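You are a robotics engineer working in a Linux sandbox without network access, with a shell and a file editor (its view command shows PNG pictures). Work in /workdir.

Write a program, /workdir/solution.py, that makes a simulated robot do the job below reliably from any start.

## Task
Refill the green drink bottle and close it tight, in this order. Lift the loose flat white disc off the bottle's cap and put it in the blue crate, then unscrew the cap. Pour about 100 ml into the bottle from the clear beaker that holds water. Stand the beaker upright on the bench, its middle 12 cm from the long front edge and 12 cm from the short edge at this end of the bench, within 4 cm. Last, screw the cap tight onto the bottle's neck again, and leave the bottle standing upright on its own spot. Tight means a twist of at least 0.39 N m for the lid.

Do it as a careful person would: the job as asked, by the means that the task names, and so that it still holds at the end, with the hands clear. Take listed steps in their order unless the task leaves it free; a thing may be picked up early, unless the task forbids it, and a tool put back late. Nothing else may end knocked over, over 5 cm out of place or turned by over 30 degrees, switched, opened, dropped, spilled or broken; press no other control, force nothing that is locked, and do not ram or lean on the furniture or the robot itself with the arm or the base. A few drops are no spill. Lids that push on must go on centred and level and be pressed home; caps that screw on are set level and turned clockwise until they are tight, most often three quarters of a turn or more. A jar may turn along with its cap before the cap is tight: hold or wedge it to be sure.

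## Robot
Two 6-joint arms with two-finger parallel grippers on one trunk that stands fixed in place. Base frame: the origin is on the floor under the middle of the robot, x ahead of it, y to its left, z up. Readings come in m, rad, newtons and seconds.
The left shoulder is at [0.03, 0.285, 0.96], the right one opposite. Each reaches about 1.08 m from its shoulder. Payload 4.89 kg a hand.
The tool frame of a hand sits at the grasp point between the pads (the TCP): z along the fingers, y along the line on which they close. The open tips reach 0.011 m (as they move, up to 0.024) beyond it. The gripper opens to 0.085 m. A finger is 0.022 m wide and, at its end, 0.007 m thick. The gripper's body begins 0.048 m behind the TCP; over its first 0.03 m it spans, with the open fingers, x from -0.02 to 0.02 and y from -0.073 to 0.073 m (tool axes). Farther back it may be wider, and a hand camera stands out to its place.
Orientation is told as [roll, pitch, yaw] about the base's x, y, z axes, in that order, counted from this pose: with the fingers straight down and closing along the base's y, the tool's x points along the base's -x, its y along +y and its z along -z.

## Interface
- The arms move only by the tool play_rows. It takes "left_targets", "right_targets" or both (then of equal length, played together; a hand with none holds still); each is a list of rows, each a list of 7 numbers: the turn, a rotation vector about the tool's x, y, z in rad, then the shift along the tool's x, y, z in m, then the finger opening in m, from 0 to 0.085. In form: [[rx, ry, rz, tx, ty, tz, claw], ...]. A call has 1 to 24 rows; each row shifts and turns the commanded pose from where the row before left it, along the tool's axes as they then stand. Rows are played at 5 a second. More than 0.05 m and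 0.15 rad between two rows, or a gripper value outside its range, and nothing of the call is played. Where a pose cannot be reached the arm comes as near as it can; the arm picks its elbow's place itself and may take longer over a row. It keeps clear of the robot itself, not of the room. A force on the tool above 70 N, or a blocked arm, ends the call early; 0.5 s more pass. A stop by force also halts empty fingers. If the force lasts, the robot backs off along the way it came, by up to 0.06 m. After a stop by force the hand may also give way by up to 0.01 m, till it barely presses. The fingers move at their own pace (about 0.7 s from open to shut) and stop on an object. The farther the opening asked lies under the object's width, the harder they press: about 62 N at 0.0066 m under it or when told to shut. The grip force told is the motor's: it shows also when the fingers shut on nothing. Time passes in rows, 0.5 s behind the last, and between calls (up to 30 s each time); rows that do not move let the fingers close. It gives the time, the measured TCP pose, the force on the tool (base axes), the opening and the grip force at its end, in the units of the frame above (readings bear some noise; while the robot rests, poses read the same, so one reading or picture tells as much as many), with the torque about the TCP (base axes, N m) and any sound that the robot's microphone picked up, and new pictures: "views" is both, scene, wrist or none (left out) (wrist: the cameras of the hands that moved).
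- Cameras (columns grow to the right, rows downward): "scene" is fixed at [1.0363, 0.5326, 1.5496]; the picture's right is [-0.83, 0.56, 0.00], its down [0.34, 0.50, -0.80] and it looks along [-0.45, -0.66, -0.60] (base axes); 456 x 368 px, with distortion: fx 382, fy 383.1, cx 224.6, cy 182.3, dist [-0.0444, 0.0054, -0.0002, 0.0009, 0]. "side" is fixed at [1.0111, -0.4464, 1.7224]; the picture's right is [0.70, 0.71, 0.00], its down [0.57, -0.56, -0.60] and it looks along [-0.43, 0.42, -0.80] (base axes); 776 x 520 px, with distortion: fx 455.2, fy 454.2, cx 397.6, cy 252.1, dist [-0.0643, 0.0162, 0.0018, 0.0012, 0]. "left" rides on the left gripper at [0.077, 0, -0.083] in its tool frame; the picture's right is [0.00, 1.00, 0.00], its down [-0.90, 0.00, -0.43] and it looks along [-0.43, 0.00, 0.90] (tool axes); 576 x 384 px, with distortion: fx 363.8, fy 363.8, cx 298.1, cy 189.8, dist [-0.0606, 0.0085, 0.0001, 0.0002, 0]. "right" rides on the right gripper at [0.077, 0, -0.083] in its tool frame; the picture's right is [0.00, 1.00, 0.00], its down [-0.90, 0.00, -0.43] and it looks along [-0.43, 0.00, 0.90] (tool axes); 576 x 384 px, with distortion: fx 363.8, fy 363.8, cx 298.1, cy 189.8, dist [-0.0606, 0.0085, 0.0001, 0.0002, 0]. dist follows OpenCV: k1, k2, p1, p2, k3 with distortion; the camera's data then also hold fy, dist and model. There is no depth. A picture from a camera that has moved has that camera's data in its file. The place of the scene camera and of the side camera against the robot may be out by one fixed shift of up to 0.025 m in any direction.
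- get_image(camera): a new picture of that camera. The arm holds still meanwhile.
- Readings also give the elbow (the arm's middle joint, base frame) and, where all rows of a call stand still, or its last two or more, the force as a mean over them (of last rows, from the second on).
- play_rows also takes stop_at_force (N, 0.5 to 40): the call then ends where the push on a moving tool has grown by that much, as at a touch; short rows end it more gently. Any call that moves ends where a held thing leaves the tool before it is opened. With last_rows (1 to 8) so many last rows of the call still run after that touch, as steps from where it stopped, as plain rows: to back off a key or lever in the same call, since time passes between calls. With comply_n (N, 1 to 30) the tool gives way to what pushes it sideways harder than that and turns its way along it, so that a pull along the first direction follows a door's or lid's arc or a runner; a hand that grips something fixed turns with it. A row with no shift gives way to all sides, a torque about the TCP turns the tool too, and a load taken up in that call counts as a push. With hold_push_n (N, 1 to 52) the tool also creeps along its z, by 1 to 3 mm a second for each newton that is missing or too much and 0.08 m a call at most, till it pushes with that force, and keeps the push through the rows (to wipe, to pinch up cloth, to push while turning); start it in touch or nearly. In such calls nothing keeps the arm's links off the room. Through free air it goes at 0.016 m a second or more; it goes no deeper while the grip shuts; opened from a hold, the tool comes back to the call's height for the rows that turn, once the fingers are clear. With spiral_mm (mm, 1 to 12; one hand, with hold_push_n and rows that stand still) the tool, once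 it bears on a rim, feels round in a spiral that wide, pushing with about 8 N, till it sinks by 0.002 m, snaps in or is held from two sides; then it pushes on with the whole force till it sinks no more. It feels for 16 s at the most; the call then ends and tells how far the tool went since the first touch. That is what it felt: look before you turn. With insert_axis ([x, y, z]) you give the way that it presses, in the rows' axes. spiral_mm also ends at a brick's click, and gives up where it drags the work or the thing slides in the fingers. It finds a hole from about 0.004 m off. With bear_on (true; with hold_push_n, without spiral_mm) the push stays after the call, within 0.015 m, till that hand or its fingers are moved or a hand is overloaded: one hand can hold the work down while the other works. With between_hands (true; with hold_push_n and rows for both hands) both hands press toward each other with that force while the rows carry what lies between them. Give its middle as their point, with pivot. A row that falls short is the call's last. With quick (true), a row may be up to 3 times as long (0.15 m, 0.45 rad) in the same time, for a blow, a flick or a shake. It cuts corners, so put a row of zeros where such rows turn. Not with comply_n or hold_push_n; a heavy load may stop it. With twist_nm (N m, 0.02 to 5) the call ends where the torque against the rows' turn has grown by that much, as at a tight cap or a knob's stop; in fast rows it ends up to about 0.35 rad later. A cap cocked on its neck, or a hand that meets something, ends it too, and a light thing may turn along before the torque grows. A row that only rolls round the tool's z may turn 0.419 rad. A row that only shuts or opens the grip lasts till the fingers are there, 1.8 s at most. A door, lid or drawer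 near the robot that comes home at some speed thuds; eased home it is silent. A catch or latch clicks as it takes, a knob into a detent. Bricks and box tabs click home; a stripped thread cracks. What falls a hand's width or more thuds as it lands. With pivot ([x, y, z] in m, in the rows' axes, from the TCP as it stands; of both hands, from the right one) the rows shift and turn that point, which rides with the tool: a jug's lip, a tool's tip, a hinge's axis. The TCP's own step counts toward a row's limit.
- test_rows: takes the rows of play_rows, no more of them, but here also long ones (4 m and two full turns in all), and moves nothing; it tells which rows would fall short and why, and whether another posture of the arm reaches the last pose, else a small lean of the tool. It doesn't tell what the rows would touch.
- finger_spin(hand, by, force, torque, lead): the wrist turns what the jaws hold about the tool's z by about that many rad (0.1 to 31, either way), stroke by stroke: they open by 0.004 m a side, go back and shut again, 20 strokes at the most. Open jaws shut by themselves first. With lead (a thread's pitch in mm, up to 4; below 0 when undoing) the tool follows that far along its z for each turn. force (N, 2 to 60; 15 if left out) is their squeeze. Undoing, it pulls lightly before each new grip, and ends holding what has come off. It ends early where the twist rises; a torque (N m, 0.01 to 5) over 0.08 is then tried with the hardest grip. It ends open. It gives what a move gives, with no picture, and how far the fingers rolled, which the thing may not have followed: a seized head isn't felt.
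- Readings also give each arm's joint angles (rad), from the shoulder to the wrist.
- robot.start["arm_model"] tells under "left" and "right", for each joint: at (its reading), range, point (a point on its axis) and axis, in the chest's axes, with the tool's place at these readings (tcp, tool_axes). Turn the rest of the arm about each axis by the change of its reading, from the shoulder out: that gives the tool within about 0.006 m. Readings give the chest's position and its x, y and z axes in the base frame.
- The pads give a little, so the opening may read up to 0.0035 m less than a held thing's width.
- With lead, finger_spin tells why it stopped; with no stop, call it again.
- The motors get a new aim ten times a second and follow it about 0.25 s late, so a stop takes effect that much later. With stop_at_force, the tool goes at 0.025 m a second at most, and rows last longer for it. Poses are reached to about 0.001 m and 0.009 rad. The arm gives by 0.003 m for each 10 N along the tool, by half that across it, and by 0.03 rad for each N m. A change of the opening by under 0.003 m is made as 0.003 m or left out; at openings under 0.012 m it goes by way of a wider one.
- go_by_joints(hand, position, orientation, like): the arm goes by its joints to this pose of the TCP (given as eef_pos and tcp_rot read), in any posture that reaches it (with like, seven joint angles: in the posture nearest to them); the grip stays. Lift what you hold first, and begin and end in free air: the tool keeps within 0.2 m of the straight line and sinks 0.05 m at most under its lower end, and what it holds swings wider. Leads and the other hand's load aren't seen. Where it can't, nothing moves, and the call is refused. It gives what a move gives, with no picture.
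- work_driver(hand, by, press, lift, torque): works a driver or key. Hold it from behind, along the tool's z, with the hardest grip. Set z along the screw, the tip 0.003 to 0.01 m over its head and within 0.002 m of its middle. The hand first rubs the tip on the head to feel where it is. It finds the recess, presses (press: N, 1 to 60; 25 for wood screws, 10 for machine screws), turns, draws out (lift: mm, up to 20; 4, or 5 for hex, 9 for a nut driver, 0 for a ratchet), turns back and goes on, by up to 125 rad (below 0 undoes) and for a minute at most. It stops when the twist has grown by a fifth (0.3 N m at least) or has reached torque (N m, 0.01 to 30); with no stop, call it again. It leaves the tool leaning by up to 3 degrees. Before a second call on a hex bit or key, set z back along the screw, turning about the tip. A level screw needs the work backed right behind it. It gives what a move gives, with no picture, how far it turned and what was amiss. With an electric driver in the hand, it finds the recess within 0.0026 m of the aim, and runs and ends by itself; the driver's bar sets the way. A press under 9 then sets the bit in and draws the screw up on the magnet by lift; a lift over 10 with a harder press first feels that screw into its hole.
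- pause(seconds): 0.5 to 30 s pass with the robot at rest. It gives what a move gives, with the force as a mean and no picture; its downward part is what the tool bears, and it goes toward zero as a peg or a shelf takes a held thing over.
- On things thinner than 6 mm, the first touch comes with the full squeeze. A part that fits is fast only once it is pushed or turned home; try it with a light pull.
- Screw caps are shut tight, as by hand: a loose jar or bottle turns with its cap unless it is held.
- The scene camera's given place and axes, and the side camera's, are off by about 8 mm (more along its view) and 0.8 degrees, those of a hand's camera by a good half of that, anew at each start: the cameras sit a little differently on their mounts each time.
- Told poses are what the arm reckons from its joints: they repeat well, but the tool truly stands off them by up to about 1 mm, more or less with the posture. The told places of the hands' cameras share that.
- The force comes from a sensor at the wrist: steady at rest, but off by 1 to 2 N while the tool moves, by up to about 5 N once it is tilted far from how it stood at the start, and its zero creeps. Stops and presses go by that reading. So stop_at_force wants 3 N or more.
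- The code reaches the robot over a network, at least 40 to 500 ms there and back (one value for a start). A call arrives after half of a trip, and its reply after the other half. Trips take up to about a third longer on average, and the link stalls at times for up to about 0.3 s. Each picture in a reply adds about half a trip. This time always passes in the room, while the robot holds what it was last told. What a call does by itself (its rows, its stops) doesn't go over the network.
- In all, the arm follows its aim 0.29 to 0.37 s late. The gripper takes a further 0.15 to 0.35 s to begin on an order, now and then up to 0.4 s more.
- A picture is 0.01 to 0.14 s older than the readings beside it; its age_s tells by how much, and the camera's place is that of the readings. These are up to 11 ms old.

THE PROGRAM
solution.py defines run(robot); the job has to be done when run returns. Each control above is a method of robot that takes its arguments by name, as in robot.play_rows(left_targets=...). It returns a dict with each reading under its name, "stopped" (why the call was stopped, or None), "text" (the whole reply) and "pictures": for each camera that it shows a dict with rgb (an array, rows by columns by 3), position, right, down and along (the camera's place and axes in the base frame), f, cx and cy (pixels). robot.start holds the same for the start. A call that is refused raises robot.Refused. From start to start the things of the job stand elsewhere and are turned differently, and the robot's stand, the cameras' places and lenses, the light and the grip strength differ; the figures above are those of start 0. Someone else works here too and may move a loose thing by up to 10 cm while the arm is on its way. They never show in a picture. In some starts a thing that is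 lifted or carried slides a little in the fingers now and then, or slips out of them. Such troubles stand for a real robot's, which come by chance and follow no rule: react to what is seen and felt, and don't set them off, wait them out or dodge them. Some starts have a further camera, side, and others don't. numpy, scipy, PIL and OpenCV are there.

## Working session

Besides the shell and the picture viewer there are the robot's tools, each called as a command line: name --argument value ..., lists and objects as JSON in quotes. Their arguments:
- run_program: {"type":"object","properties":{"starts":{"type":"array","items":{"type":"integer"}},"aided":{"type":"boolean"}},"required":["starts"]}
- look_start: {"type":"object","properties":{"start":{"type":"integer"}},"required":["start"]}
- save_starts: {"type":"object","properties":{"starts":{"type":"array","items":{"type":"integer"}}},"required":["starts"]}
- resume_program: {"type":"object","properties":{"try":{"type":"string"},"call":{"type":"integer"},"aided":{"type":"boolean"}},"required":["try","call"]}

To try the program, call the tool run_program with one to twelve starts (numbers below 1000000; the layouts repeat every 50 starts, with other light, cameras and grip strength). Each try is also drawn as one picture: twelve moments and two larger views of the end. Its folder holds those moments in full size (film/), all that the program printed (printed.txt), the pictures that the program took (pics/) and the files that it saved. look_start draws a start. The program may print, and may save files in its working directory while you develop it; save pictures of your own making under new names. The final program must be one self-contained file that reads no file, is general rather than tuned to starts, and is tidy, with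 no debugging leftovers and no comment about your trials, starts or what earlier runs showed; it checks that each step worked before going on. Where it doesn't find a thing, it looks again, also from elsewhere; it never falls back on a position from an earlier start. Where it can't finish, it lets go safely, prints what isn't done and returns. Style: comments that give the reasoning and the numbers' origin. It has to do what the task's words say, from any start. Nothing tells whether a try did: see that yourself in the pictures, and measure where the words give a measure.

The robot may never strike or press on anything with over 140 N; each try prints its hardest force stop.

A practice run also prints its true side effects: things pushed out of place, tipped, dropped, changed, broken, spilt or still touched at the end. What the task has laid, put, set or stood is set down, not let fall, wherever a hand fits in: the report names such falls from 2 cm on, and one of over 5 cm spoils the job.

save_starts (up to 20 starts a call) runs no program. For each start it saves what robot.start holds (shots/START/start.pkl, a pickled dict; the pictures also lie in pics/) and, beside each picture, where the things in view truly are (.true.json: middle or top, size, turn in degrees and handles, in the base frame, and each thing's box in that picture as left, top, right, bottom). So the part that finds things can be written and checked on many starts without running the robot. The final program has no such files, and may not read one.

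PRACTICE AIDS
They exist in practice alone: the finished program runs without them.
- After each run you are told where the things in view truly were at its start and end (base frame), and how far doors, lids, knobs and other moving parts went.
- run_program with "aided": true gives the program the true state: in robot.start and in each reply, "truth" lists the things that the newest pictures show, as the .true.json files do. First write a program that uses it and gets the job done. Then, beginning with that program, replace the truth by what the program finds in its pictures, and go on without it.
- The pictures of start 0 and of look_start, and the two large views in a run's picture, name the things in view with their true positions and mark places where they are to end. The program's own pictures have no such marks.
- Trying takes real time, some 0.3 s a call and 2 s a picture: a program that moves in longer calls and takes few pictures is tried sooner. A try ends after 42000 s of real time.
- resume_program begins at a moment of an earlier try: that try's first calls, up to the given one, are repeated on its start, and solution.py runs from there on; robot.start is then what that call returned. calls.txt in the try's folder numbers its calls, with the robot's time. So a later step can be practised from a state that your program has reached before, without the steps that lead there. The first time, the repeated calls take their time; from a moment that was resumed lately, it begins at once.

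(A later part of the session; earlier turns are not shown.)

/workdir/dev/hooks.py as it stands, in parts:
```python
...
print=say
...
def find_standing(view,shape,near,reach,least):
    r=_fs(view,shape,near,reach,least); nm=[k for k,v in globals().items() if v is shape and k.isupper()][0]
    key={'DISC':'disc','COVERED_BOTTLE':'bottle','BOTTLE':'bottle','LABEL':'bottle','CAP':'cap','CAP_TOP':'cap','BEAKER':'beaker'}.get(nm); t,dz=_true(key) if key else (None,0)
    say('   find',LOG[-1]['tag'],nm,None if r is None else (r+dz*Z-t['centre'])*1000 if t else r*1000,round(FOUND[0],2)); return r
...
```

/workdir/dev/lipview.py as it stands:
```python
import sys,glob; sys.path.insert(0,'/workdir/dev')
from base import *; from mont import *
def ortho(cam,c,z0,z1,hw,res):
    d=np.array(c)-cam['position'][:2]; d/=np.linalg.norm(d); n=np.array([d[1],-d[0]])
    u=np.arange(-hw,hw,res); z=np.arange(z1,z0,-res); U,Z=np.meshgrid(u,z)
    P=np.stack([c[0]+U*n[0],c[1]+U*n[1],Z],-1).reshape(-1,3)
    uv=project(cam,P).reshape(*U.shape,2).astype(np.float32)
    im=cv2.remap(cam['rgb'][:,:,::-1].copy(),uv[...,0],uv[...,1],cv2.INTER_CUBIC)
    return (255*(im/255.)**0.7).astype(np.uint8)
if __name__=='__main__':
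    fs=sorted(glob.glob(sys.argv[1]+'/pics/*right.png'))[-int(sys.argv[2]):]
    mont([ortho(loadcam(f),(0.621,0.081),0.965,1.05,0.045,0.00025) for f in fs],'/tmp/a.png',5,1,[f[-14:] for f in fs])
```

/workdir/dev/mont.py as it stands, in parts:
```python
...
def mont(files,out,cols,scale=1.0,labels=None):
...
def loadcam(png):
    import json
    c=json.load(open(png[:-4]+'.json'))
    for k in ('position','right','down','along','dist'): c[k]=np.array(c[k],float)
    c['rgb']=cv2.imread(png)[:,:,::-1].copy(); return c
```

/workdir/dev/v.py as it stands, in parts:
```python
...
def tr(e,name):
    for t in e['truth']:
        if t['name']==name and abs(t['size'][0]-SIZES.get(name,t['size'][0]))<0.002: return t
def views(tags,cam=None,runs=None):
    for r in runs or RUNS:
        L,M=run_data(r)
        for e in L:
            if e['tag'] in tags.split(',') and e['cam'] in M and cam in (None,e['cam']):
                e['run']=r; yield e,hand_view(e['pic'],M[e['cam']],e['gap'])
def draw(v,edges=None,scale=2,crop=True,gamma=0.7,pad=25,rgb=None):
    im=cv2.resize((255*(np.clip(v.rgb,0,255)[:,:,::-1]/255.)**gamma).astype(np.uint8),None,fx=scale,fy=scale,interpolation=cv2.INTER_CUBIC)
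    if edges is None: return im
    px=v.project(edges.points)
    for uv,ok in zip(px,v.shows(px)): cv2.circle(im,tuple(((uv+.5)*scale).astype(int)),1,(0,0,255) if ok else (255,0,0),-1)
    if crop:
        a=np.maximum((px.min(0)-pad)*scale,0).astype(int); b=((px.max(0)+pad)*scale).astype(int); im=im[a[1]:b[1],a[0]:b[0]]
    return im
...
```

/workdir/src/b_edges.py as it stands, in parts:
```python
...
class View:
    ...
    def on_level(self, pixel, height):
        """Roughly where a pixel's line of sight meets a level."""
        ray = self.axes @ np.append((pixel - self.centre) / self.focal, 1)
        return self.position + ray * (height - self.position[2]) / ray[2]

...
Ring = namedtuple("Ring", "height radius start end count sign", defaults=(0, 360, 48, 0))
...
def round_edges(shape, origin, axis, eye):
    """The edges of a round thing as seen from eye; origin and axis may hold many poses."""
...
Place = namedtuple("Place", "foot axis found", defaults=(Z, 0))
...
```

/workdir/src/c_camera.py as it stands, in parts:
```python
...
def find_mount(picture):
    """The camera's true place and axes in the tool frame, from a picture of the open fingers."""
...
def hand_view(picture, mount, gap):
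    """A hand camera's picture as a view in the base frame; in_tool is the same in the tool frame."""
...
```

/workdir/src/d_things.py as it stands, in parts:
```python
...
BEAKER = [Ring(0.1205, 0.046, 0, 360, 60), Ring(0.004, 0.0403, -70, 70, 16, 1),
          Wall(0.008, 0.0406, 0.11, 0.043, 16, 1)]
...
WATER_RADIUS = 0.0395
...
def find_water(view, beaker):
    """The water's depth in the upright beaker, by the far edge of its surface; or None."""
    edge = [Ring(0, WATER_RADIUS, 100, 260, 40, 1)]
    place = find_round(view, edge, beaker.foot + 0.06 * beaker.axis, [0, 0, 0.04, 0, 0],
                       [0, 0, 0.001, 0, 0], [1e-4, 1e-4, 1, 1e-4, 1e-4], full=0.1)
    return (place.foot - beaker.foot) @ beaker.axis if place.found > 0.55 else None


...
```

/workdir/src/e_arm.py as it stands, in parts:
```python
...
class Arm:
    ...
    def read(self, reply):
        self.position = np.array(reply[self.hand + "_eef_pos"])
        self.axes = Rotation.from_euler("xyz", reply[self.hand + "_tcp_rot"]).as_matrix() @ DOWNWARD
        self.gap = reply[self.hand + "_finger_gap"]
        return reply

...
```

View /tmp/m.png

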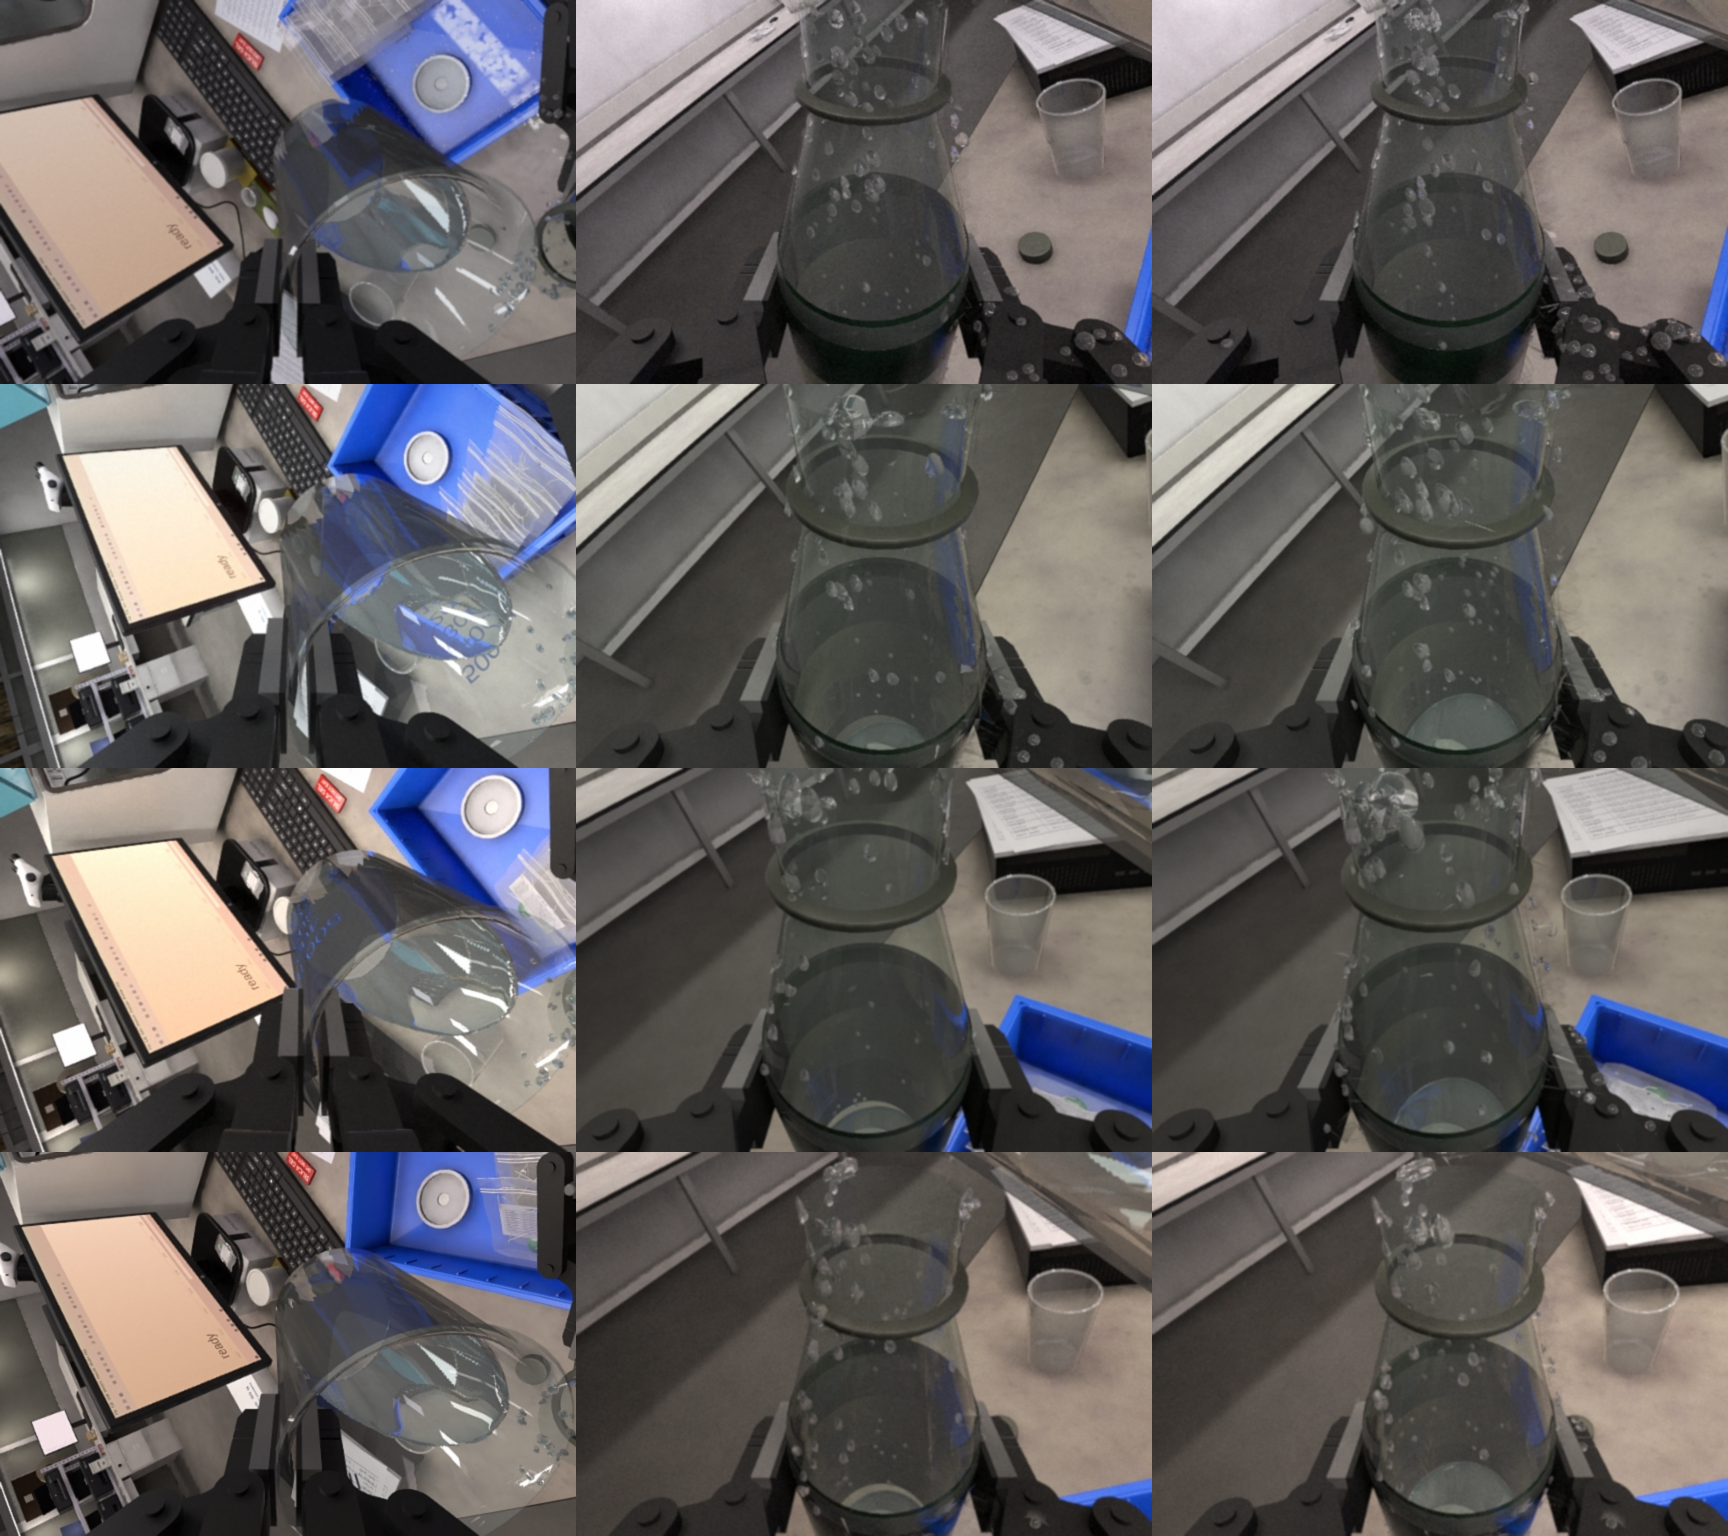

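View /workdir/runs/023_start15/film.png

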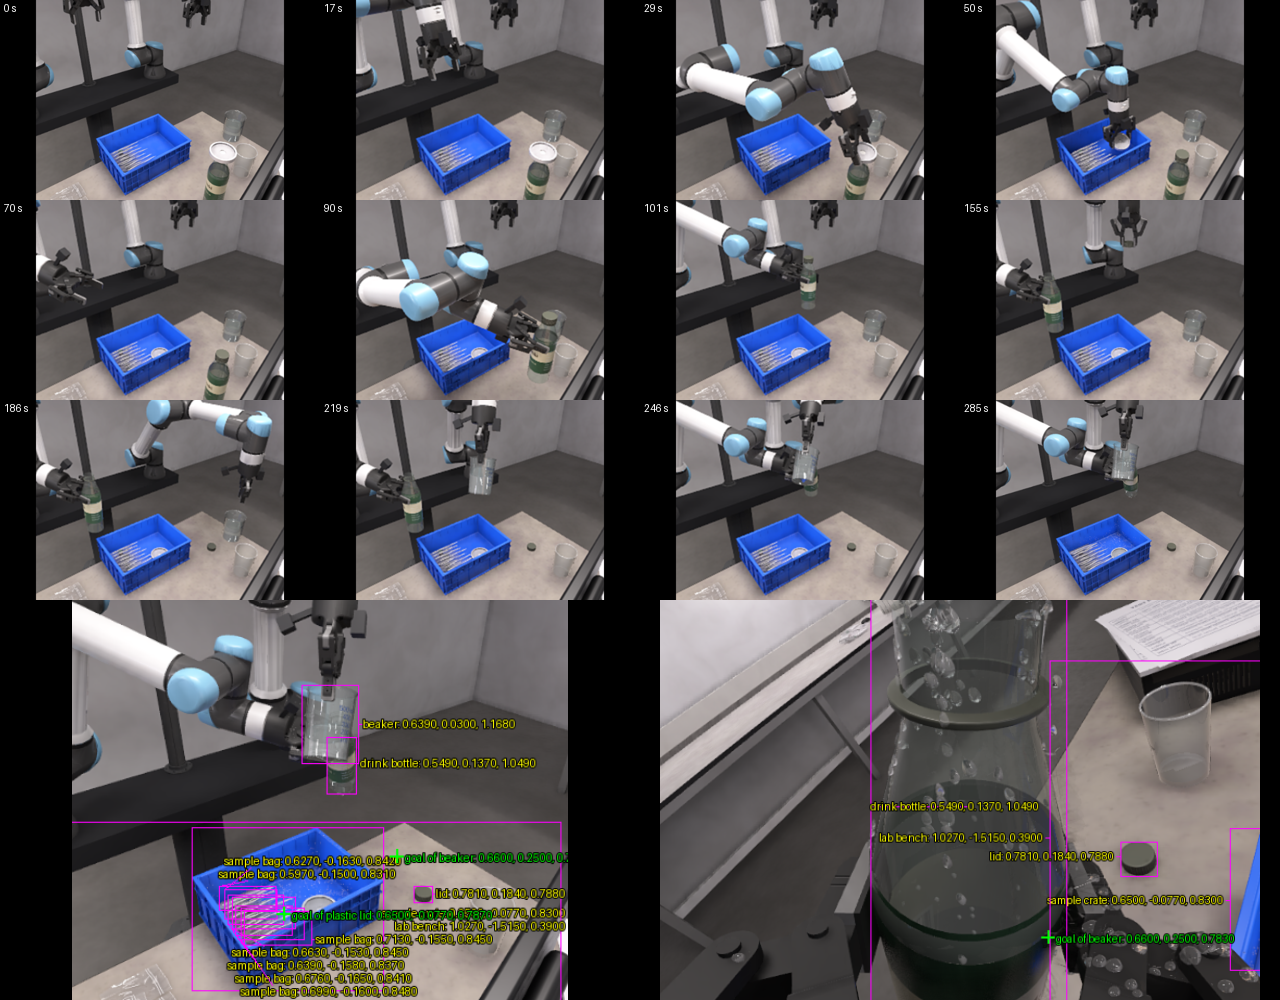

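```bash
cd /workdir && cat dev/pourx.py dev/lipview2.py dev/logs.py dev/mont.py; ls runs | head -40 | tr '\n' ' '; cat > /tmp/a.py <<'E'
exec(open('/workdir/dev/v.py').read())
R=['021_start4','021_start7','021_start9','021_start11']
ims=[]
for r in R:
    es=[(e,v) for e,v in views('stand_bottle','right',[r])]
    e,v=es[-1]; t=tr(e,'drink bottle'); foot=np.array(t['centre'])-.1125*Z
    ims.append(cv2.resize(draw(v,round_edges([Ring(h,.032,-60,60,4) for h in (0,.02,.04,.06)],foot,Z,v.position),scale=4,pad=18),(380,460)))
cv2.imwrite('/tmp/m.png',np.hstack(ims))
E
python3 /tmp/a.py
```

```text
import os,time
def exp_id():
    for i in range(100):
        try: os.mkdir(f'/tmp/expids/{i}'); return i
        except FileExistsError: pass
def run(robot):
    k=exp_id(); X=EXP[k]; print('EXP',k,X,time.ctime())
    T=truth(robot.start)
    L=XArm(robot,'left'); A=XArm(robot,'right'); L.show=A.show=lambda *a:None
    bo=np.array(T['drink bottle']['centre']); d=np.array(T['plastic lid']['centre']); cr=T['sample crate']
    b=np.array(T['beaker']['centre']); b[2]=0.902
    obs='obs' in X
    if not obs:
        R=tool_R(D(22),D(62)); g=d-0.003*R[:,2]
        A.go(g-0.08*R[:,2]+[0,0,0.02],R); A.go(g-0.04*R[:,2]); A.go(g,step=0.01); grip(A,0.071)
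        A.go(g+0.05*Z,step=0.015)
        cy=D(cr['yaw']); ex=np.array([math.cos(cy),math.sin(cy),0]); ey=np.cross(Z,ex)
        c=np.array(cr['centre'])-0.058*ey; h=ex if ex@(c-[0.06,-0.42,0])>0 else -ex; c=c+0.03*h
        A.go([c[0],c[1],1.06],tool_R(math.atan2(h[1],h[0]),D(85))); A.go([c[0],c[1],0.82],step=0.02)
        A.go([c[0],c[1],0.785],step=0.005,stop_at_force=5); A.sync(); grip(A,0.085); A.go([c[0],c[1],1.05],step=0.03)
        A.go([0.6,-0.3,1.2])
    R=tool_R(D(35),D(15),True)
    A.joints([0.65,-0.25,1.15],R,[0.1,0.4,0,1.8,0.6,-1.2,0])
    if not obs:
        g=np.array([bo[0],bo[1],0.92])-0.004*R[:,2]
        A.go(g-0.09*R[:,2]+0.04*Z); A.go(g-0.03*R[:,2]+0.015*Z,step=0.02); A.go(g,step=0.01); grip(A,0.065); grip(A,0.055)
        A.go(g+0.15*Z,step=0.012)
        W=np.array([0.62,0.08,1.07])-0.004*R[:,2]; A.go(W,step=0.012)
        cap=np.array([0.6205,0.08,1.15])
        L.go(cap+0.07*Z,tool_R(D(-20),D(90)),claw=0.055); L.go(cap+0.014*Z,step=0.01); grip(L,0.02,6)
        r=robot.finger_spin(hand='left',by=-12,force=40,lead=-4); extra(r); L.last=r; L.sync()
        L.go(L.p+0.05*Z,step=0.01)
        A.go(W+[0,-0.2,0.01],step=0.012)
        L.go([0.74,0.13,1.2],tool_R(0,D(90))); L.go([0.74,0.13,0.82],step=0.03)
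        L.go([0.74,0.13,0.795],step=0.004,stop_at_force=4); L.sync(); grip(L,0.055); L.go(L.p+0.2*Z,claw=0.04)
    ua=X.get('u',-50)
    u=np.array([math.cos(D(ua)),math.sin(D(ua)),0]); ax=np.cross(u,Z)
    R=rv(-ax*D(6))@tool_R(D(ua+90),D(90)); g=b+0.0412*u-0.006*Z
    L.go(g+0.1*Z,R,claw=0.04); L.go(g+0.04*Z); L.go(g,step=0.008); grip(L,0.012); grip(L,0)
    L.go(g+0.02*Z,step=0.005); L.go(g+0.3*Z,step=0.015)
    lip_t=R.T@(b-0.0465*u-g-0.001*Z)
    M=np.array([0.62,0.08,1.054]) if not obs else np.array([0.70,0.05,1.12])
    BETA=X.get('beta',0); OFF=X.get('off',0); GAP=X.get('gap',0)
    Q=rv(-ax*D(BETA)); n=Q@Z; e=Q@u
    def pose(th,off,h):
        Rt=rv(ax*D(th))@R
        return M+off*e+h*n-Rt@lip_t,Rt
    def gap(th): return 0 if obs else GAP+max(0,math.tan(D(90-th-BETA))*(0.0165-OFF))
    if obs:
        L.go(*pose(30,0,0.02),step=0.015,turn=0.05)
        Ro=tool_R(D(X['obs']),D(-10),True); h=np.array([Ro[0,2],Ro[1,2],0]); h/=np.linalg.norm(h)
        p=M-0.13*h-0.005*Z-Ro@[0.077,0,-0.083]
        A.go(p-[0.02,0.1,0],Ro); A.go(p,step=0.02); A.show=None; print(A.meas()[0]-p)
    else:
        A.go(W,step=0.012); A.go(W-0.1*Z,step=0.012); see(robot,'right',['drink bottle'])
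        A.go(M+Q@(A.p-M),Q@A.R,step=0.008,turn=0.06)
        L.go(*pose(10,0.03,0.15),step=0.015,turn=0.05); L.go(*pose(35,0.02,0.06),step=0.01,turn=0.05)
    TH=X['th']
    L.go(*pose(TH[0],OFF,gap(TH[0])+0.01),step=0.005,turn=0.03)
    L.go(*pose(TH[0],OFF,gap(TH[0])),step=0.003,turn=0.02); see(robot,'right',['beaker','drink bottle'])
    r=robot.pause(seconds=2); w0=r['right_mean force'][2]; print('M',M,'pre',time.ctime(),r['clock'])
    rows=[]
    for th in TH[1:]:
        p,Rt=pose(th,OFF,gap(th)); rows.append(np.r_[Rot.from_matrix(L.R.T@Rt).as_rotvec(),L.R.T@(p-L.p),0]); L.p,L.R=p,Rt
    r=L.play(rows); print('poured',time.ctime(),r['clock'])
    if obs:
        for i in range(14):
            A.pic(); time.sleep(0.1)
        r=robot.pause(seconds=0.5); print(time.ctime(),r['clock']); return
    r=robot.pause(seconds=1.5); print('ml',(w0-r['right_mean force'][2])/0.00981,time.ctime(),r['clock']); A.pic(); tt(robot,['beaker','drink bottle'])
    if X.get('after'):
        L.go(*pose(0,0.07,0.08),step=0.015,turn=0.08)
        for i in range(3): r=robot.pause(seconds=1); print('after',time.ctime(),r['clock'])
import sys,glob; sys.path.insert(0,'/workdir/dev')
from lipview import *
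M=eval(sys.argv[3])
fs=sorted(glob.glob(sys.argv[1]+'/pics/*right.png'))[-int(sys.argv[2]):]
L=[]
for f in fs:
    im=ortho(loadcam(f),M[:2],M[2]-0.06,M[2]+0.02,0.035,0.00026)
    for dz in range(0,60,10): cv2.line(im,(0,int((0.02+dz/1000)/0.00026)),(8,int((0.02+dz/1000)/0.00026)),(0,255,255),1)
    for dx in (-14,0,14): cv2.line(im,(int((0.035+dx/1000)/0.00026),0),(int((0.035+dx/1000)/0.00026),30),(0,255,255),1)
    L.append(im)
mont(L,'/tmp/a.png',7,1)
import pickle,glob,sys,numpy as np,cv2
sys.path.insert(0,'/workdir/dev')
from mont import mont
def load(run): return pickle.load(open(glob.glob(f'/workdir/runs/{run}*/**/log.pkl',recursive=True)[0],'rb'))
def show(run,tags,cols=4,scale=0.85,out='/tmp/m.png'):
    E=[e for e in load(run) if e['tag'] in tags]
    mont([e['pic']['rgb'][:,:,::-1].copy() for e in E],out,cols,scale,[e['tag'] for e in E])
if __name__=='__main__':
    show(sys.argv[1],sys.argv[2].split(','),*(int(sys.argv[3]),float(sys.argv[4])) if len(sys.argv)>3 else ())
import sys,cv2,numpy as np
def mont(files,out,cols,scale=1.0,labels=None):
    ims=[cv2.imread(f) if isinstance(f,str) else f for f in files]
    ims=[cv2.resize(i,None,fx=scale,fy=scale,interpolation=cv2.INTER_AREA if scale<1 else cv2.INTER_CUBIC) for i in ims]
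    h=max(i.shape[0] for i in ims); w=max(i.shape[1] for i in ims)
    rows=(len(ims)+cols-1)//cols
    M=np.zeros((rows*h,cols*w,3),np.uint8)
    for k,i in enumerate(ims):
        r,c=divmod(k,cols); M[r*h:r*h+i.shape[0],c*w:c*w+i.shape[1]]=i
        if labels: cv2.putText(M,str(labels[k]),(c*w+3,r*h+14),0,0.5,(0,255,255),1)
    cv2.imwrite(out,M)
if __name__=='__main__':
    mont(sys.argv[4:],sys.argv[1],int(sys.argv[2]),float(sys.argv[3]),labels=[f.replace('/pics','')[-28:] for f in sys.argv[4:]])
def loadcam(png):
    import json
    c=json.load(open(png[:-4]+'.json'))
    for k in ('position','right','down','along','dist'): c[k]=np.array(c[k],float)
    c['rgb']=cv2.imread(png)[:,:,::-1].copy(); return c
004_start11 005_start11 006_start11 007_start11 008_start11 009_start11 010_start11 011_start11 012_start11 013_start11 014_start11 015_start11 015_start61 016_start11 016_start111 016_start161 016_start211 016_start261 016_start61 017_start19 017_start33 017_start44 018_start0 018_start1 018_start10 018_start12 018_start2 018_start3 018_start4 018_start5 018_start6 018_start7 018_start8 018_start9 019_start0 019_start4 019_start5 020_start11 020_start4 020_start5 
```

View /tmp/m.png

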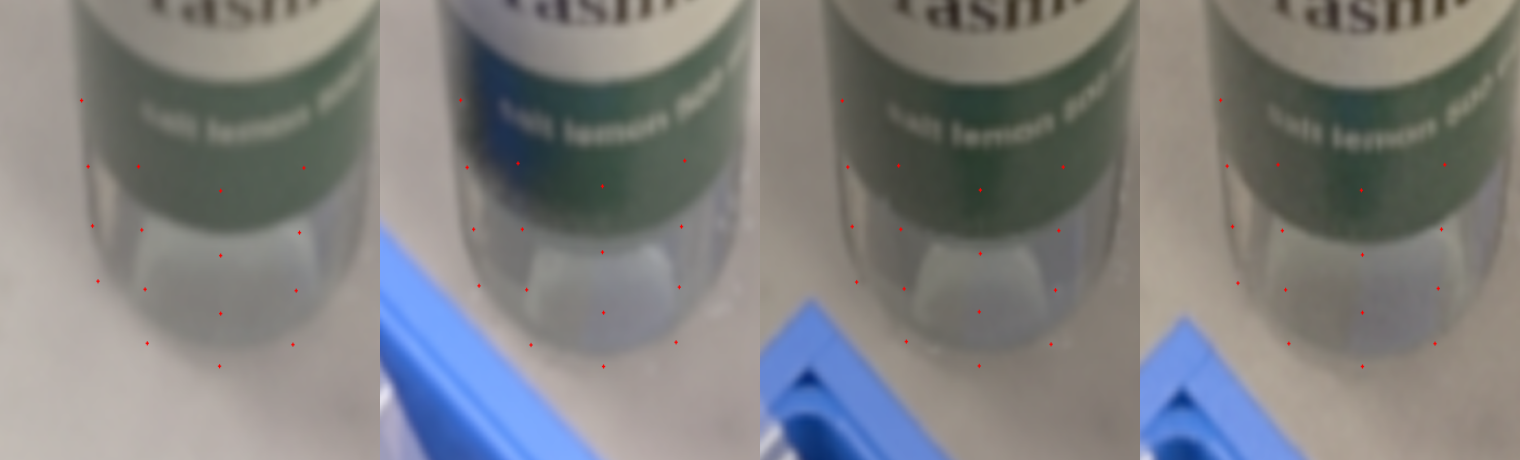

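```bash
cd /workdir && for d in runs/015* runs/016*; do echo == $d; head -c 700 $d/printed.txt; ls $d/pics | wc -l; done; cat dev/lipview.py
```

```text
== runs/015_start11
EXP 0 {'beta': 0, 'off': 0.004, 'gap': 0.012, 'th': [46, 48.5, 51.5, 53.5, 55.5, np.float64(56.5), np.float64(57.06666666666667), np.float64(57.63333333333333), np.float64(58.2), np.float64(58.766666666666666), np.float64(59.333333333333336), np.float64(59.9), np.float64(60.46666666666667), np.float64(61.03333333333333), np.float64(61.6), np.float64(62.166666666666664), np.float64(62.733333333333334), np.float64(63.3), np.float64(63.86666666666667), np.float64(64.43333333333334), np.float64(65.0), 62, 57, 52, 48], 'after': 1} Thu Dec 31 01:39:16 2026
STOP stopped in row 5 (right hand): the force on the tool changed by as much as was asked; the commanded pose now lies on the row's line, as fa18
== runs/015_start61
EXP 1 {'beta': 30, 'off': -0.006, 'gap': 0.012, 'th': [46, 48.5, 51.5, 53.5, 55.5, np.float64(56.5), np.float64(57.06666666666667), np.float64(57.63333333333333), np.float64(58.2), np.float64(58.766666666666666), np.float64(59.333333333333336), np.float64(59.9), np.float64(60.46666666666667), np.float64(61.03333333333333), np.float64(61.6), np.float64(62.166666666666664), np.float64(62.733333333333334), np.float64(63.3), np.float64(63.86666666666667), np.float64(64.43333333333334), np.float64(65.0), 62, 57, 52, 48]} Thu Dec 31 01:39:16 2026
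STOP stopped in row 7 (right hand): the force on the tool changed by as much as was asked; the commanded pose now lies on the row's line, as far along as18
== runs/016_start11
[-0.253, 0.072, 0.0, 1.703, -0.18, -0.742, -0.291] None
gripped None inhand [ 0.7 34.5 59.7] tilt 0 gap 0.0072 52.8
lift 21.0 inhand [ 0.7 34.9 60.2] tilt 0 gap 0.0072 52.7
lift 22.9 inhand [ 0.3 33.1 65.7] tilt 2 gap 0.0068 52.7
lift 26.5 inhand [ 0.4 33.2 65. ] tilt 2 gap 0.0068 52.9
carried 30.9 inhand [ 0.1 33.  65.4] tilt 2 gap 0.0068 52.6
t30 34.3 inhand [ 0.8 33.6 65.4] tilt 32 gap 0.0068 52.6
right err [-0.0022 -0.005  -0.0057]
t44 40.9 inhand [-20.1  33.3  58.7] tilt 50 gap 0.0076 52.5
left err [0.0001 0.0014 0.0023]
poured Thu Dec 31 01:56:51 2026 42.8
Thu Dec 31 01:59:00 2026 45.3
end None inhand [-19.6  34.1  59. ] tilt 65 gap 0.0076 52.5
58
== runs/016_start111
[-0.253, 0.072, 0.0, 1.703, -0.18, -0.745, -0.286] None
gripped None inhand [-0.6 34.1 59.9] tilt 0 gap 0.0073 69.4
lift 21.2 inhand [-0.9 33.9 60. ] tilt 1 gap 0.0073 68.5
lift 23.1 inhand [-0.7 34.1 59.9] tilt 1 gap 0.0073 68.8
lift 26.7 inhand [-0.1 34.4 60.2] tilt 1 gap 0.0067 69.1
carried 31.1 inhand [-0.1 34.  59.9] tilt 1 gap 0.0067 68.6
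t30 34.0 inhand [ 0.1 33.2 61. ] tilt 31 gap 0.0067 68.7
right err [-0.0032 -0.0063 -0.0052]
t44 40.8 inhand [-14.8  33.8  57.1] tilt 47 gap 0.0073 68.8
left err [-0.0007  0.0001  0.0015]
poured Thu Dec 31 01:55:45 2026 42.7
Thu Dec 31 01:57:35 2026 44.8
end None inhand [-14.5  34.2  58.1] tilt 62 gap 0.0073 68.4
58
== runs/016_start161
[-0.255, 0.073, 0.0, 1.7, -0.188, -0.742, -0.297] None
gripped None inhand [-1.2 35.1 59.6] tilt 0 gap 0.0071 52.5
lift 26.2 inhand [-0.  34.8 59.5] tilt 0 gap 0.0071 52.7
lift 28.6 inhand [-0.4 34.7 59.8] tilt 1 gap 0.0071 52.7
lift 32.6 inhand [-0.6 34.6 59.6] tilt 1 gap 0.0071 52.7
carried 37.5 inhand [-0.4 35.2 59.6] tilt 1 gap 0.0071 52.6
t30 40.9 inhand [-0.4 34.3 59.7] tilt 30 gap 0.0071 52.5
right err [-0.0031 -0.0052 -0.005 ]
t44 48.7 inhand [-17.8  35.   54.8] tilt 48 gap 0.0076 53.0
left err [0.0001 0.0009 0.0012]
poured Thu Dec 31 01:55:59 2026 51.4
Thu Dec 31 02:00:56 2026 59.6
end None inhand [-17.6  35.3  54.6] tilt 63 gap 0.0076 52.7
58
== runs/016_start211
[-0.255, 0.075, 0.0, 1.698, -0.188, -0.74, -0.297] None
gripped None inhand [-0.3 35.3 59. ] tilt 0 gap 0.0067 55.4
lift 20.9 inhand [-0.3 35.4 58.4] tilt 0 gap 0.0067 56.1
lift 23.0 inhand [-0.2 35.5 59.4] tilt 0 gap 0.0067 55.7
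lift 26.5 inhand [-0.  35.4 59.2] tilt 0 gap 0.0067 56.0
carried 30.9 inhand [-0.1 35.8 59.1] tilt 0 gap 0.0067 56.1
t30 33.9 inhand [-0.8 36.  59.2] tilt 30 gap 0.0067 55.8
right err [-0.0016 -0.0085 -0.0046]
t44 40.5 inhand [-17.6  35.9  52.7] tilt 47 gap 0.0075 55.8
left err [-0.0005  0.0012  0.0011]
poured Thu Dec 31 01:55:18 2026 42.4
Thu Dec 31 01:56:56 2026 44.4
end None inhand [-17.   36.4  52.8] tilt 63 gap 0.0075 55.5
58
== runs/016_start261
[-0.251, 0.072, 0.0, 1.7, -0.188, -0.747, -0.291] None
gripped None inhand [-0.5 35.6 59.2] tilt 0 gap 0.0071 53.2
lift 21.0 inhand [ 0.2 35.3 59.9] tilt 1 gap 0.0071 53.1
lift 23.1 inhand [-0.4 35.  58.9] tilt 1 gap 0.0071 52.9
lift 26.7 inhand [-0.1 35.3 59.2] tilt 1 gap 0.0068 52.1
carried 31.1 inhand [ 0.  35.3 59.6] tilt 1 gap 0.0068 53.0
t30 34.1 inhand [-0.5 35.  59.9] tilt 30 gap 0.0068 53.1
right err [-0.0025 -0.0064 -0.0051]
t44 40.9 inhand [-16.3  35.5  54.2] tilt 47 gap 0.0075 52.5
left err [-0.0002  0.0011  0.0011]
poured Thu Dec 31 01:56:14 2026 42.9
Thu Dec 31 01:58:41 2026 46.0
end None inhand [-16.9  35.2  54.4] tilt 63 gap 0.0075 53.1
58
== runs/016_start61
[-0.255, 0.073, 0.0, 1.703, -0.18, -0.74, -0.291] None
gripped None inhand [-0.5 35.6 59.7] tilt 0 gap 0.0071 53.3
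lift 25.7 inhand [-0.6 34.7 60. ] tilt 0 gap 0.0071 52.7
lift 28.1 inhand [-0.4 34.7 60.6] tilt 1 gap 0.0071 53.0
lift 32.0 inhand [ 0.5 35.  60.4] tilt 1 gap 0.0071 52.7
carried 36.8 inhand [-0.4 34.7 60.1] tilt 1 gap 0.0071 52.8
t30 40.2 inhand [ 0.1 34.9 60. ] tilt 30 gap 0.0071 52.9
right err [-0.0016 -0.0075 -0.0044]
t44 48.0 inhand [-18.7  35.3  53.4] tilt 48 gap 0.0075 52.3
left err [-0.0007  0.0006  0.0014]
poured Thu Dec 31 01:56:11 2026 50.7
Thu Dec 31 02:00:50 2026 58.2
end None inhand [-18.4  34.8  53.4] tilt 63 gap 0.0075 52.8
58
import sys,glob; sys.path.insert(0,'/workdir/dev')
from base import *; from mont import *
def ortho(cam,c,z0,z1,hw,res):
    d=np.array(c)-cam['position'][:2]; d/=np.linalg.norm(d); n=np.array([d[1],-d[0]])
    u=np.arange(-hw,hw,res); z=np.arange(z1,z0,-res); U,Z=np.meshgrid(u,z)
    P=np.stack([c[0]+U*n[0],c[1]+U*n[1],Z],-1).reshape(-1,3)
    uv=project(cam,P).reshape(*U.shape,2).astype(np.float32)
    im=cv2.remap(cam['rgb'][:,:,::-1].copy(),uv[...,0],uv[...,1],cv2.INTER_CUBIC)
    return (255*(im/255.)**0.7).astype(np.uint8)
if __name__=='__main__':
    fs=sorted(glob.glob(sys.argv[1]+'/pics/*right.png'))[-int(sys.argv[2]):]
    mont([ortho(loadcam(f),(0.621,0.081),0.965,1.05,0.045,0.00025) for f in fs],'/tmp/a.png',5,1,[f[-14:] for f in fs])
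```

```bash
cd /workdir && cat dev/obs.py; ls runs/016_start11/pics | tail -20 | tr '\n' ' '; cat > /tmp/a.py <<'E'
import sys,glob; sys.path.insert(0,'/workdir/dev')
from mont import *
L=[]
for r in ['016_start11','016_start111','016_start211','016_start61']:
    fs=sorted(glob.glob(f'/workdir/runs/{r}/pics/*right.png'))[-14:]
    for f in fs[0:7:1]: L.append(cv2.imread(f)[60:384,180:420])
mont(L,'/tmp/m.png',7,0.95)
E
python3 /tmp/a.py
```

```text
import os,time
def bk(r,L,tag):
    for t in (r['truth']['things'] if isinstance(r['truth'],dict) else r['truth']):
        if t['name']=='beaker':
            p,R=L.meas(); c=R.T@(np.array(t['centre'])-p); print(tag,r.get('clock'),'inhand',np.round(c*1000,1),'tilt',t['tilt'],'gap',L.last['left_finger_gap'],L.last['left_grasp_force']); return c,t
def run(robot):
    L=XArm(robot,'left'); A=XArm(robot,'right'); L.show=A.show=lambda *a:None
    R=tool_R(D(35),D(15),True)
    A.joints([0.65,-0.25,1.15],R,[0.1,0.4,0,1.8,0.6,-1.2,0])
    b=np.array(truth(robot.start)['beaker']['centre']); b[2]=0.902
    ua=-50
    u=np.array([math.cos(D(ua)),math.sin(D(ua)),0]); ax=np.cross(u,Z)
    for dn,ds in ((115,0.2),(80,0.2),(60,0.22)):
        L.go(*aim(b-0.03*Z,ua+90,dn,ds)); r=L.pic(); b[:2]=truth(r)['beaker']['centre'][:2]
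    R=rv(-ax*D(6))@tool_R(D(ua+90),D(90)); g=b+0.0412*u-0.006*Z
    L.go(g+0.1*Z,R,claw=0.04); r=L.pic(); b[:2]=truth(r)['beaker']['centre'][:2]; g=b+0.0412*u-0.006*Z
    L.go(g+0.04*Z); L.go(g,step=0.008); grip(L,0.012); grip(L,0); c0,_=bk(L.pic(),L,'gripped')
    bk(L.go(g+0.02*Z,step=0.005,views='wrist'),L,'lift')
    bk(L.go(g+0.1*Z,step=0.015,views='wrist'),L,'lift')
    bk(L.go(g+0.3*Z,step=0.015,views='wrist'),L,'lift')
    lip_t=R.T@(b-0.0465*u-g-0.001*Z)
    M=np.array([0.66,0.07,1.08])
    def pose(th):
        Rt=rv(ax*D(th))@R
        return M-Rt@lip_t,Rt
    bk(L.go(*pose(0),step=0.015,turn=0.05,views='wrist'),L,'carried')
    bk(L.go(*pose(30),step=0.015,turn=0.05,views='wrist'),L,'t30')
    Ro=tool_R(D(40),D(-22),True); h=np.array([Ro[0,2],Ro[1,2],0]); h/=np.linalg.norm(h)
    p=M-0.11*h-0.004*Z-Ro@[0.077,0,-0.083]
    A.go(p-[0.02,0.1,0],Ro); A.go(p,step=0.02); print('right err',A.meas()[0]-p)
    bk(L.go(*pose(44),step=0.005,turn=0.03,views='wrist'),L,'t44'); A.pic()
    print('left err',L.meas()[0]-L.p)
    rows=[]
    for th in [47,51,56,59.5,61]:
        p,Rt=pose(th); rows.append(np.r_[Rot.from_matrix(L.R.T@Rt).as_rotvec(),L.R.T@(p-L.p),0]); L.p,L.R=p,Rt
    r=L.play(rows); print('poured',time.ctime(),r['clock'])
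    for i in range(12): A.pic()
    r=robot.pause(seconds=0.5); print(time.ctime(),r['clock']); bk(L.pic(),L,'end')
035_right.json 035_right.png 036_right.json 036_right.png 037_right.json 037_right.png 038_right.json 038_right.png 039_right.json 039_right.png 040_right.json 040_right.png 041_right.json 041_right.png 042_right.json 042_right.png 043_right.json 043_right.png 045_left.json 045_left.png 
```

View /tmp/m.png

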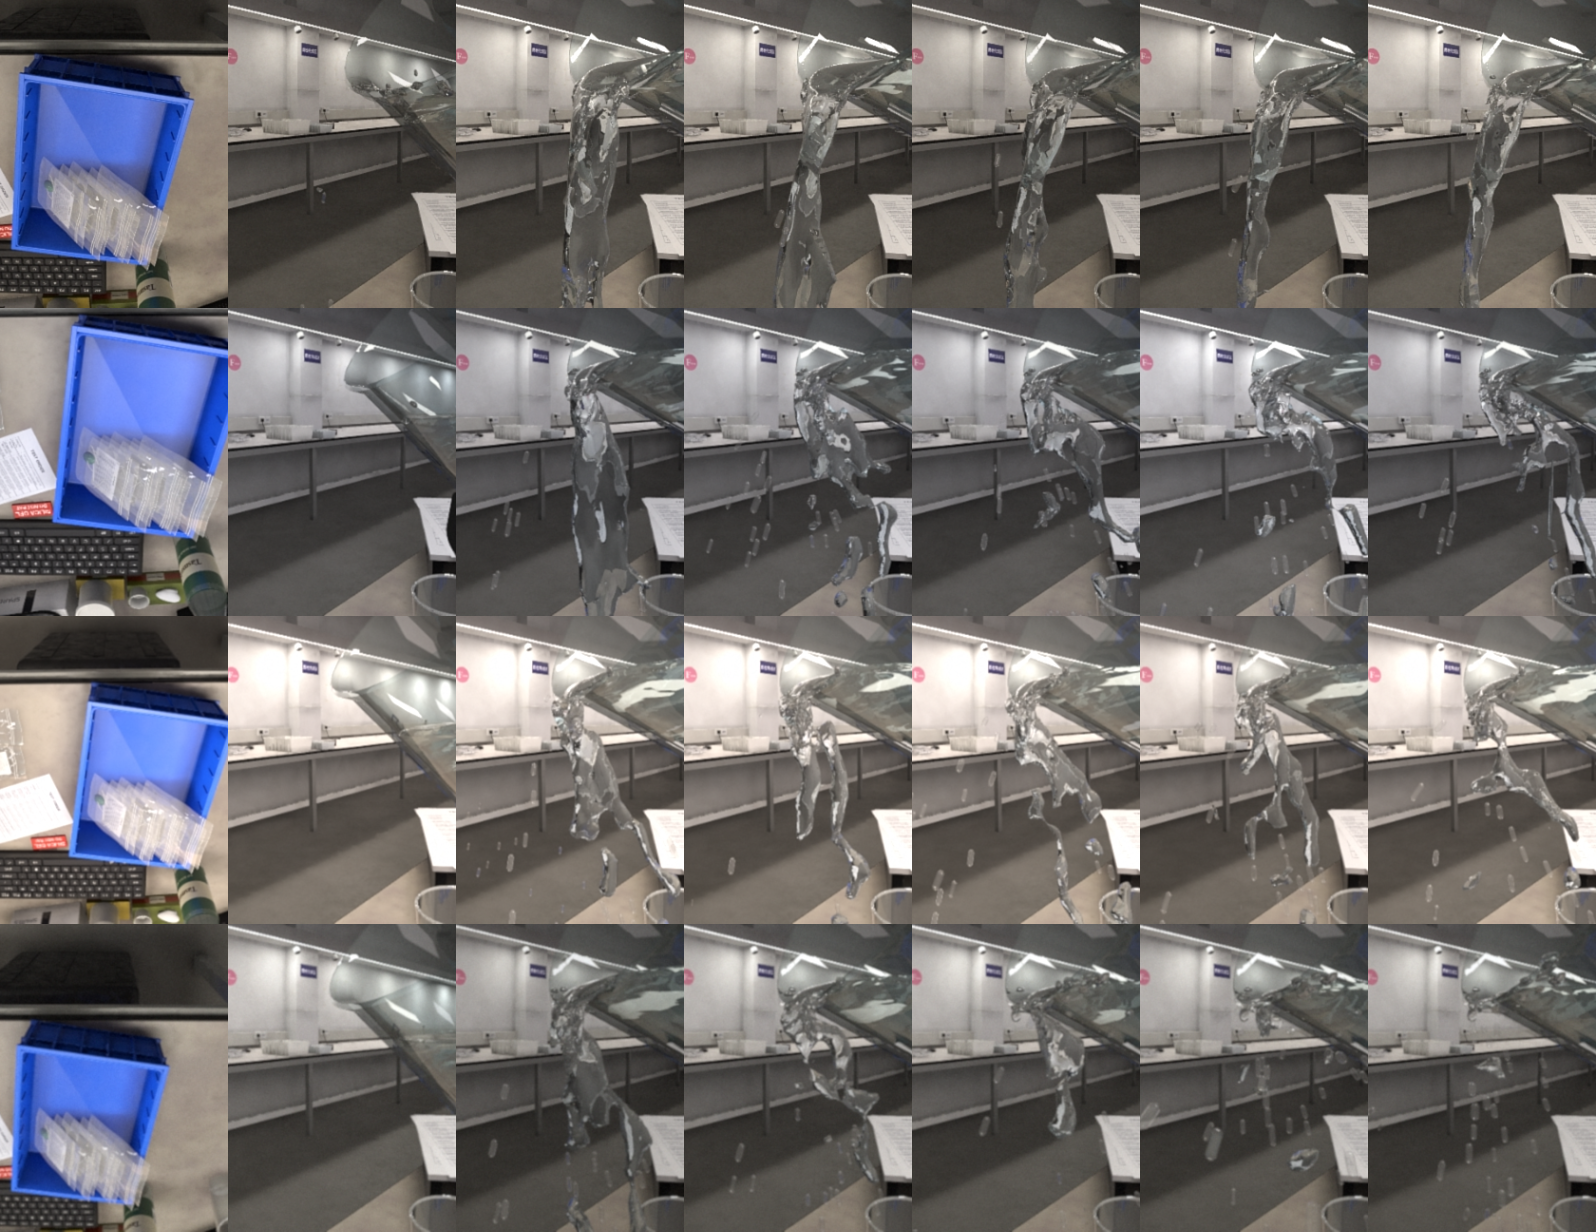

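```bash
cd /workdir && cat > /tmp/a.py <<'E'
exec(open('/workdir/dev/v.py').read())
import json
from mont import loadcam
for r in ['016_start11','016_start111','016_start161','016_start211','016_start261','016_start61']:
    fs=sorted(glob.glob(f'/workdir/runs/{r}/pics/*left.png'))
    c0=loadcam(fs[0]); 
    f=fs[4] if len(fs)>4 else None
    txt=open(f'/workdir/runs/{r}/calls.txt').read().split('\n')
    print(r,[os.path.basename(x)[:3] for x in fs])
    m=find_mount(c0)
    for f in fs[3:6]:
        c=loadcam(f); v=hand_view(c,m,0.01)
        b=find_standing(v,BEAKER,v.on_level(v.centre,.85)*[1,1,0]+.78*Z,.1,.5)
        d=b is not None and find_water(v,Place(b,Z)); print('  ',d and round(1e6*math.pi*WATER_RADIUS**2*(d-.004)),end='')
    print(); print('   ',[l[:22] for l in txt[-17:-7]])
E
python3 /tmp/a.py
```

```text
016_start11 ['000', '004', '006', '008', '011', '017', '018', '019', '021', '022', '024', '028', '045']
   308   305   305
    ['23 41.0 s get_image', '24 42.8 s play_rows', '25 42.8 s get_image', '26 43.0 s get_image', '27 43.1 s get_image', '28 43.2 s get_image', '29 43.3 s get_image', '30 43.4 s get_image', '31 43.6 s get_image', '32 43.7 s get_image']
016_start111 ['000', '004', '006', '008', '011', '017', '018', '019', '021', '022', '024', '028', '045']
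   277   286   287
    ['23 40.9 s get_image', '24 42.7 s play_rows', '25 42.7 s get_image', '26 42.8 s get_image', '27 42.9 s get_image', '28 43.0 s get_image', '29 43.1 s get_image', '30 43.2 s get_image', '31 43.3 s get_image', '32 43.4 s get_image']
016_start161 ['000', '004', '006', '008', '011', '017', '019', '020', '021', '023', '024', '028', '047']
   298   295   296
    ['23 49.2 s get_image', '24 51.4 s play_rows', '25 51.8 s get_image', '26 52.4 s get_image', '27 53.0 s get_image', '28 53.5 s get_image', '29 54.0 s get_image', '30 54.6 s get_image', '31 55.1 s get_image', '32 55.7 s get_image']
016_start211 ['000', '004', '006', '008', '011', '017', '018', '019', '021', '022', '024', '028', '045']
   270   266   268
    ['23 40.6 s get_image', '24 42.4 s play_rows', '25 42.4 s get_image', '26 42.5 s get_image', '27 42.6 s get_image', '28 42.7 s get_image', '29 42.8 s get_image', '30 42.8 s get_image', '31 42.9 s get_image', '32 43.0 s get_image']
016_start261 ['000', '004', '006', '008', '011', '017', '018', '019', '021', '022', '024', '028', '045']
   278   273   278
    ['23 41.0 s get_image', '24 42.9 s play_rows', '25 43.0 s get_image', '26 43.1 s get_image', '27 43.3 s get_image', '28 43.5 s get_image', '29 43.6 s get_image', '30 43.8 s get_image', '31 44.0 s get_image', '32 44.1 s get_image']
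016_start61 ['000', '004', '006', '008', '011', '017', '018', '019', '021', '022', '024', '028', '047']
   265   262   266
    ['23 48.5 s get_image', '24 50.7 s play_rows', '25 51.0 s get_image', '26 51.5 s get_image', '27 52.0 s get_image', '28 52.5 s get_image', '29 53.1 s get_image', '30 53.6 s get_image', '31 54.1 s get_image', '32 54.6 s get_image']
```

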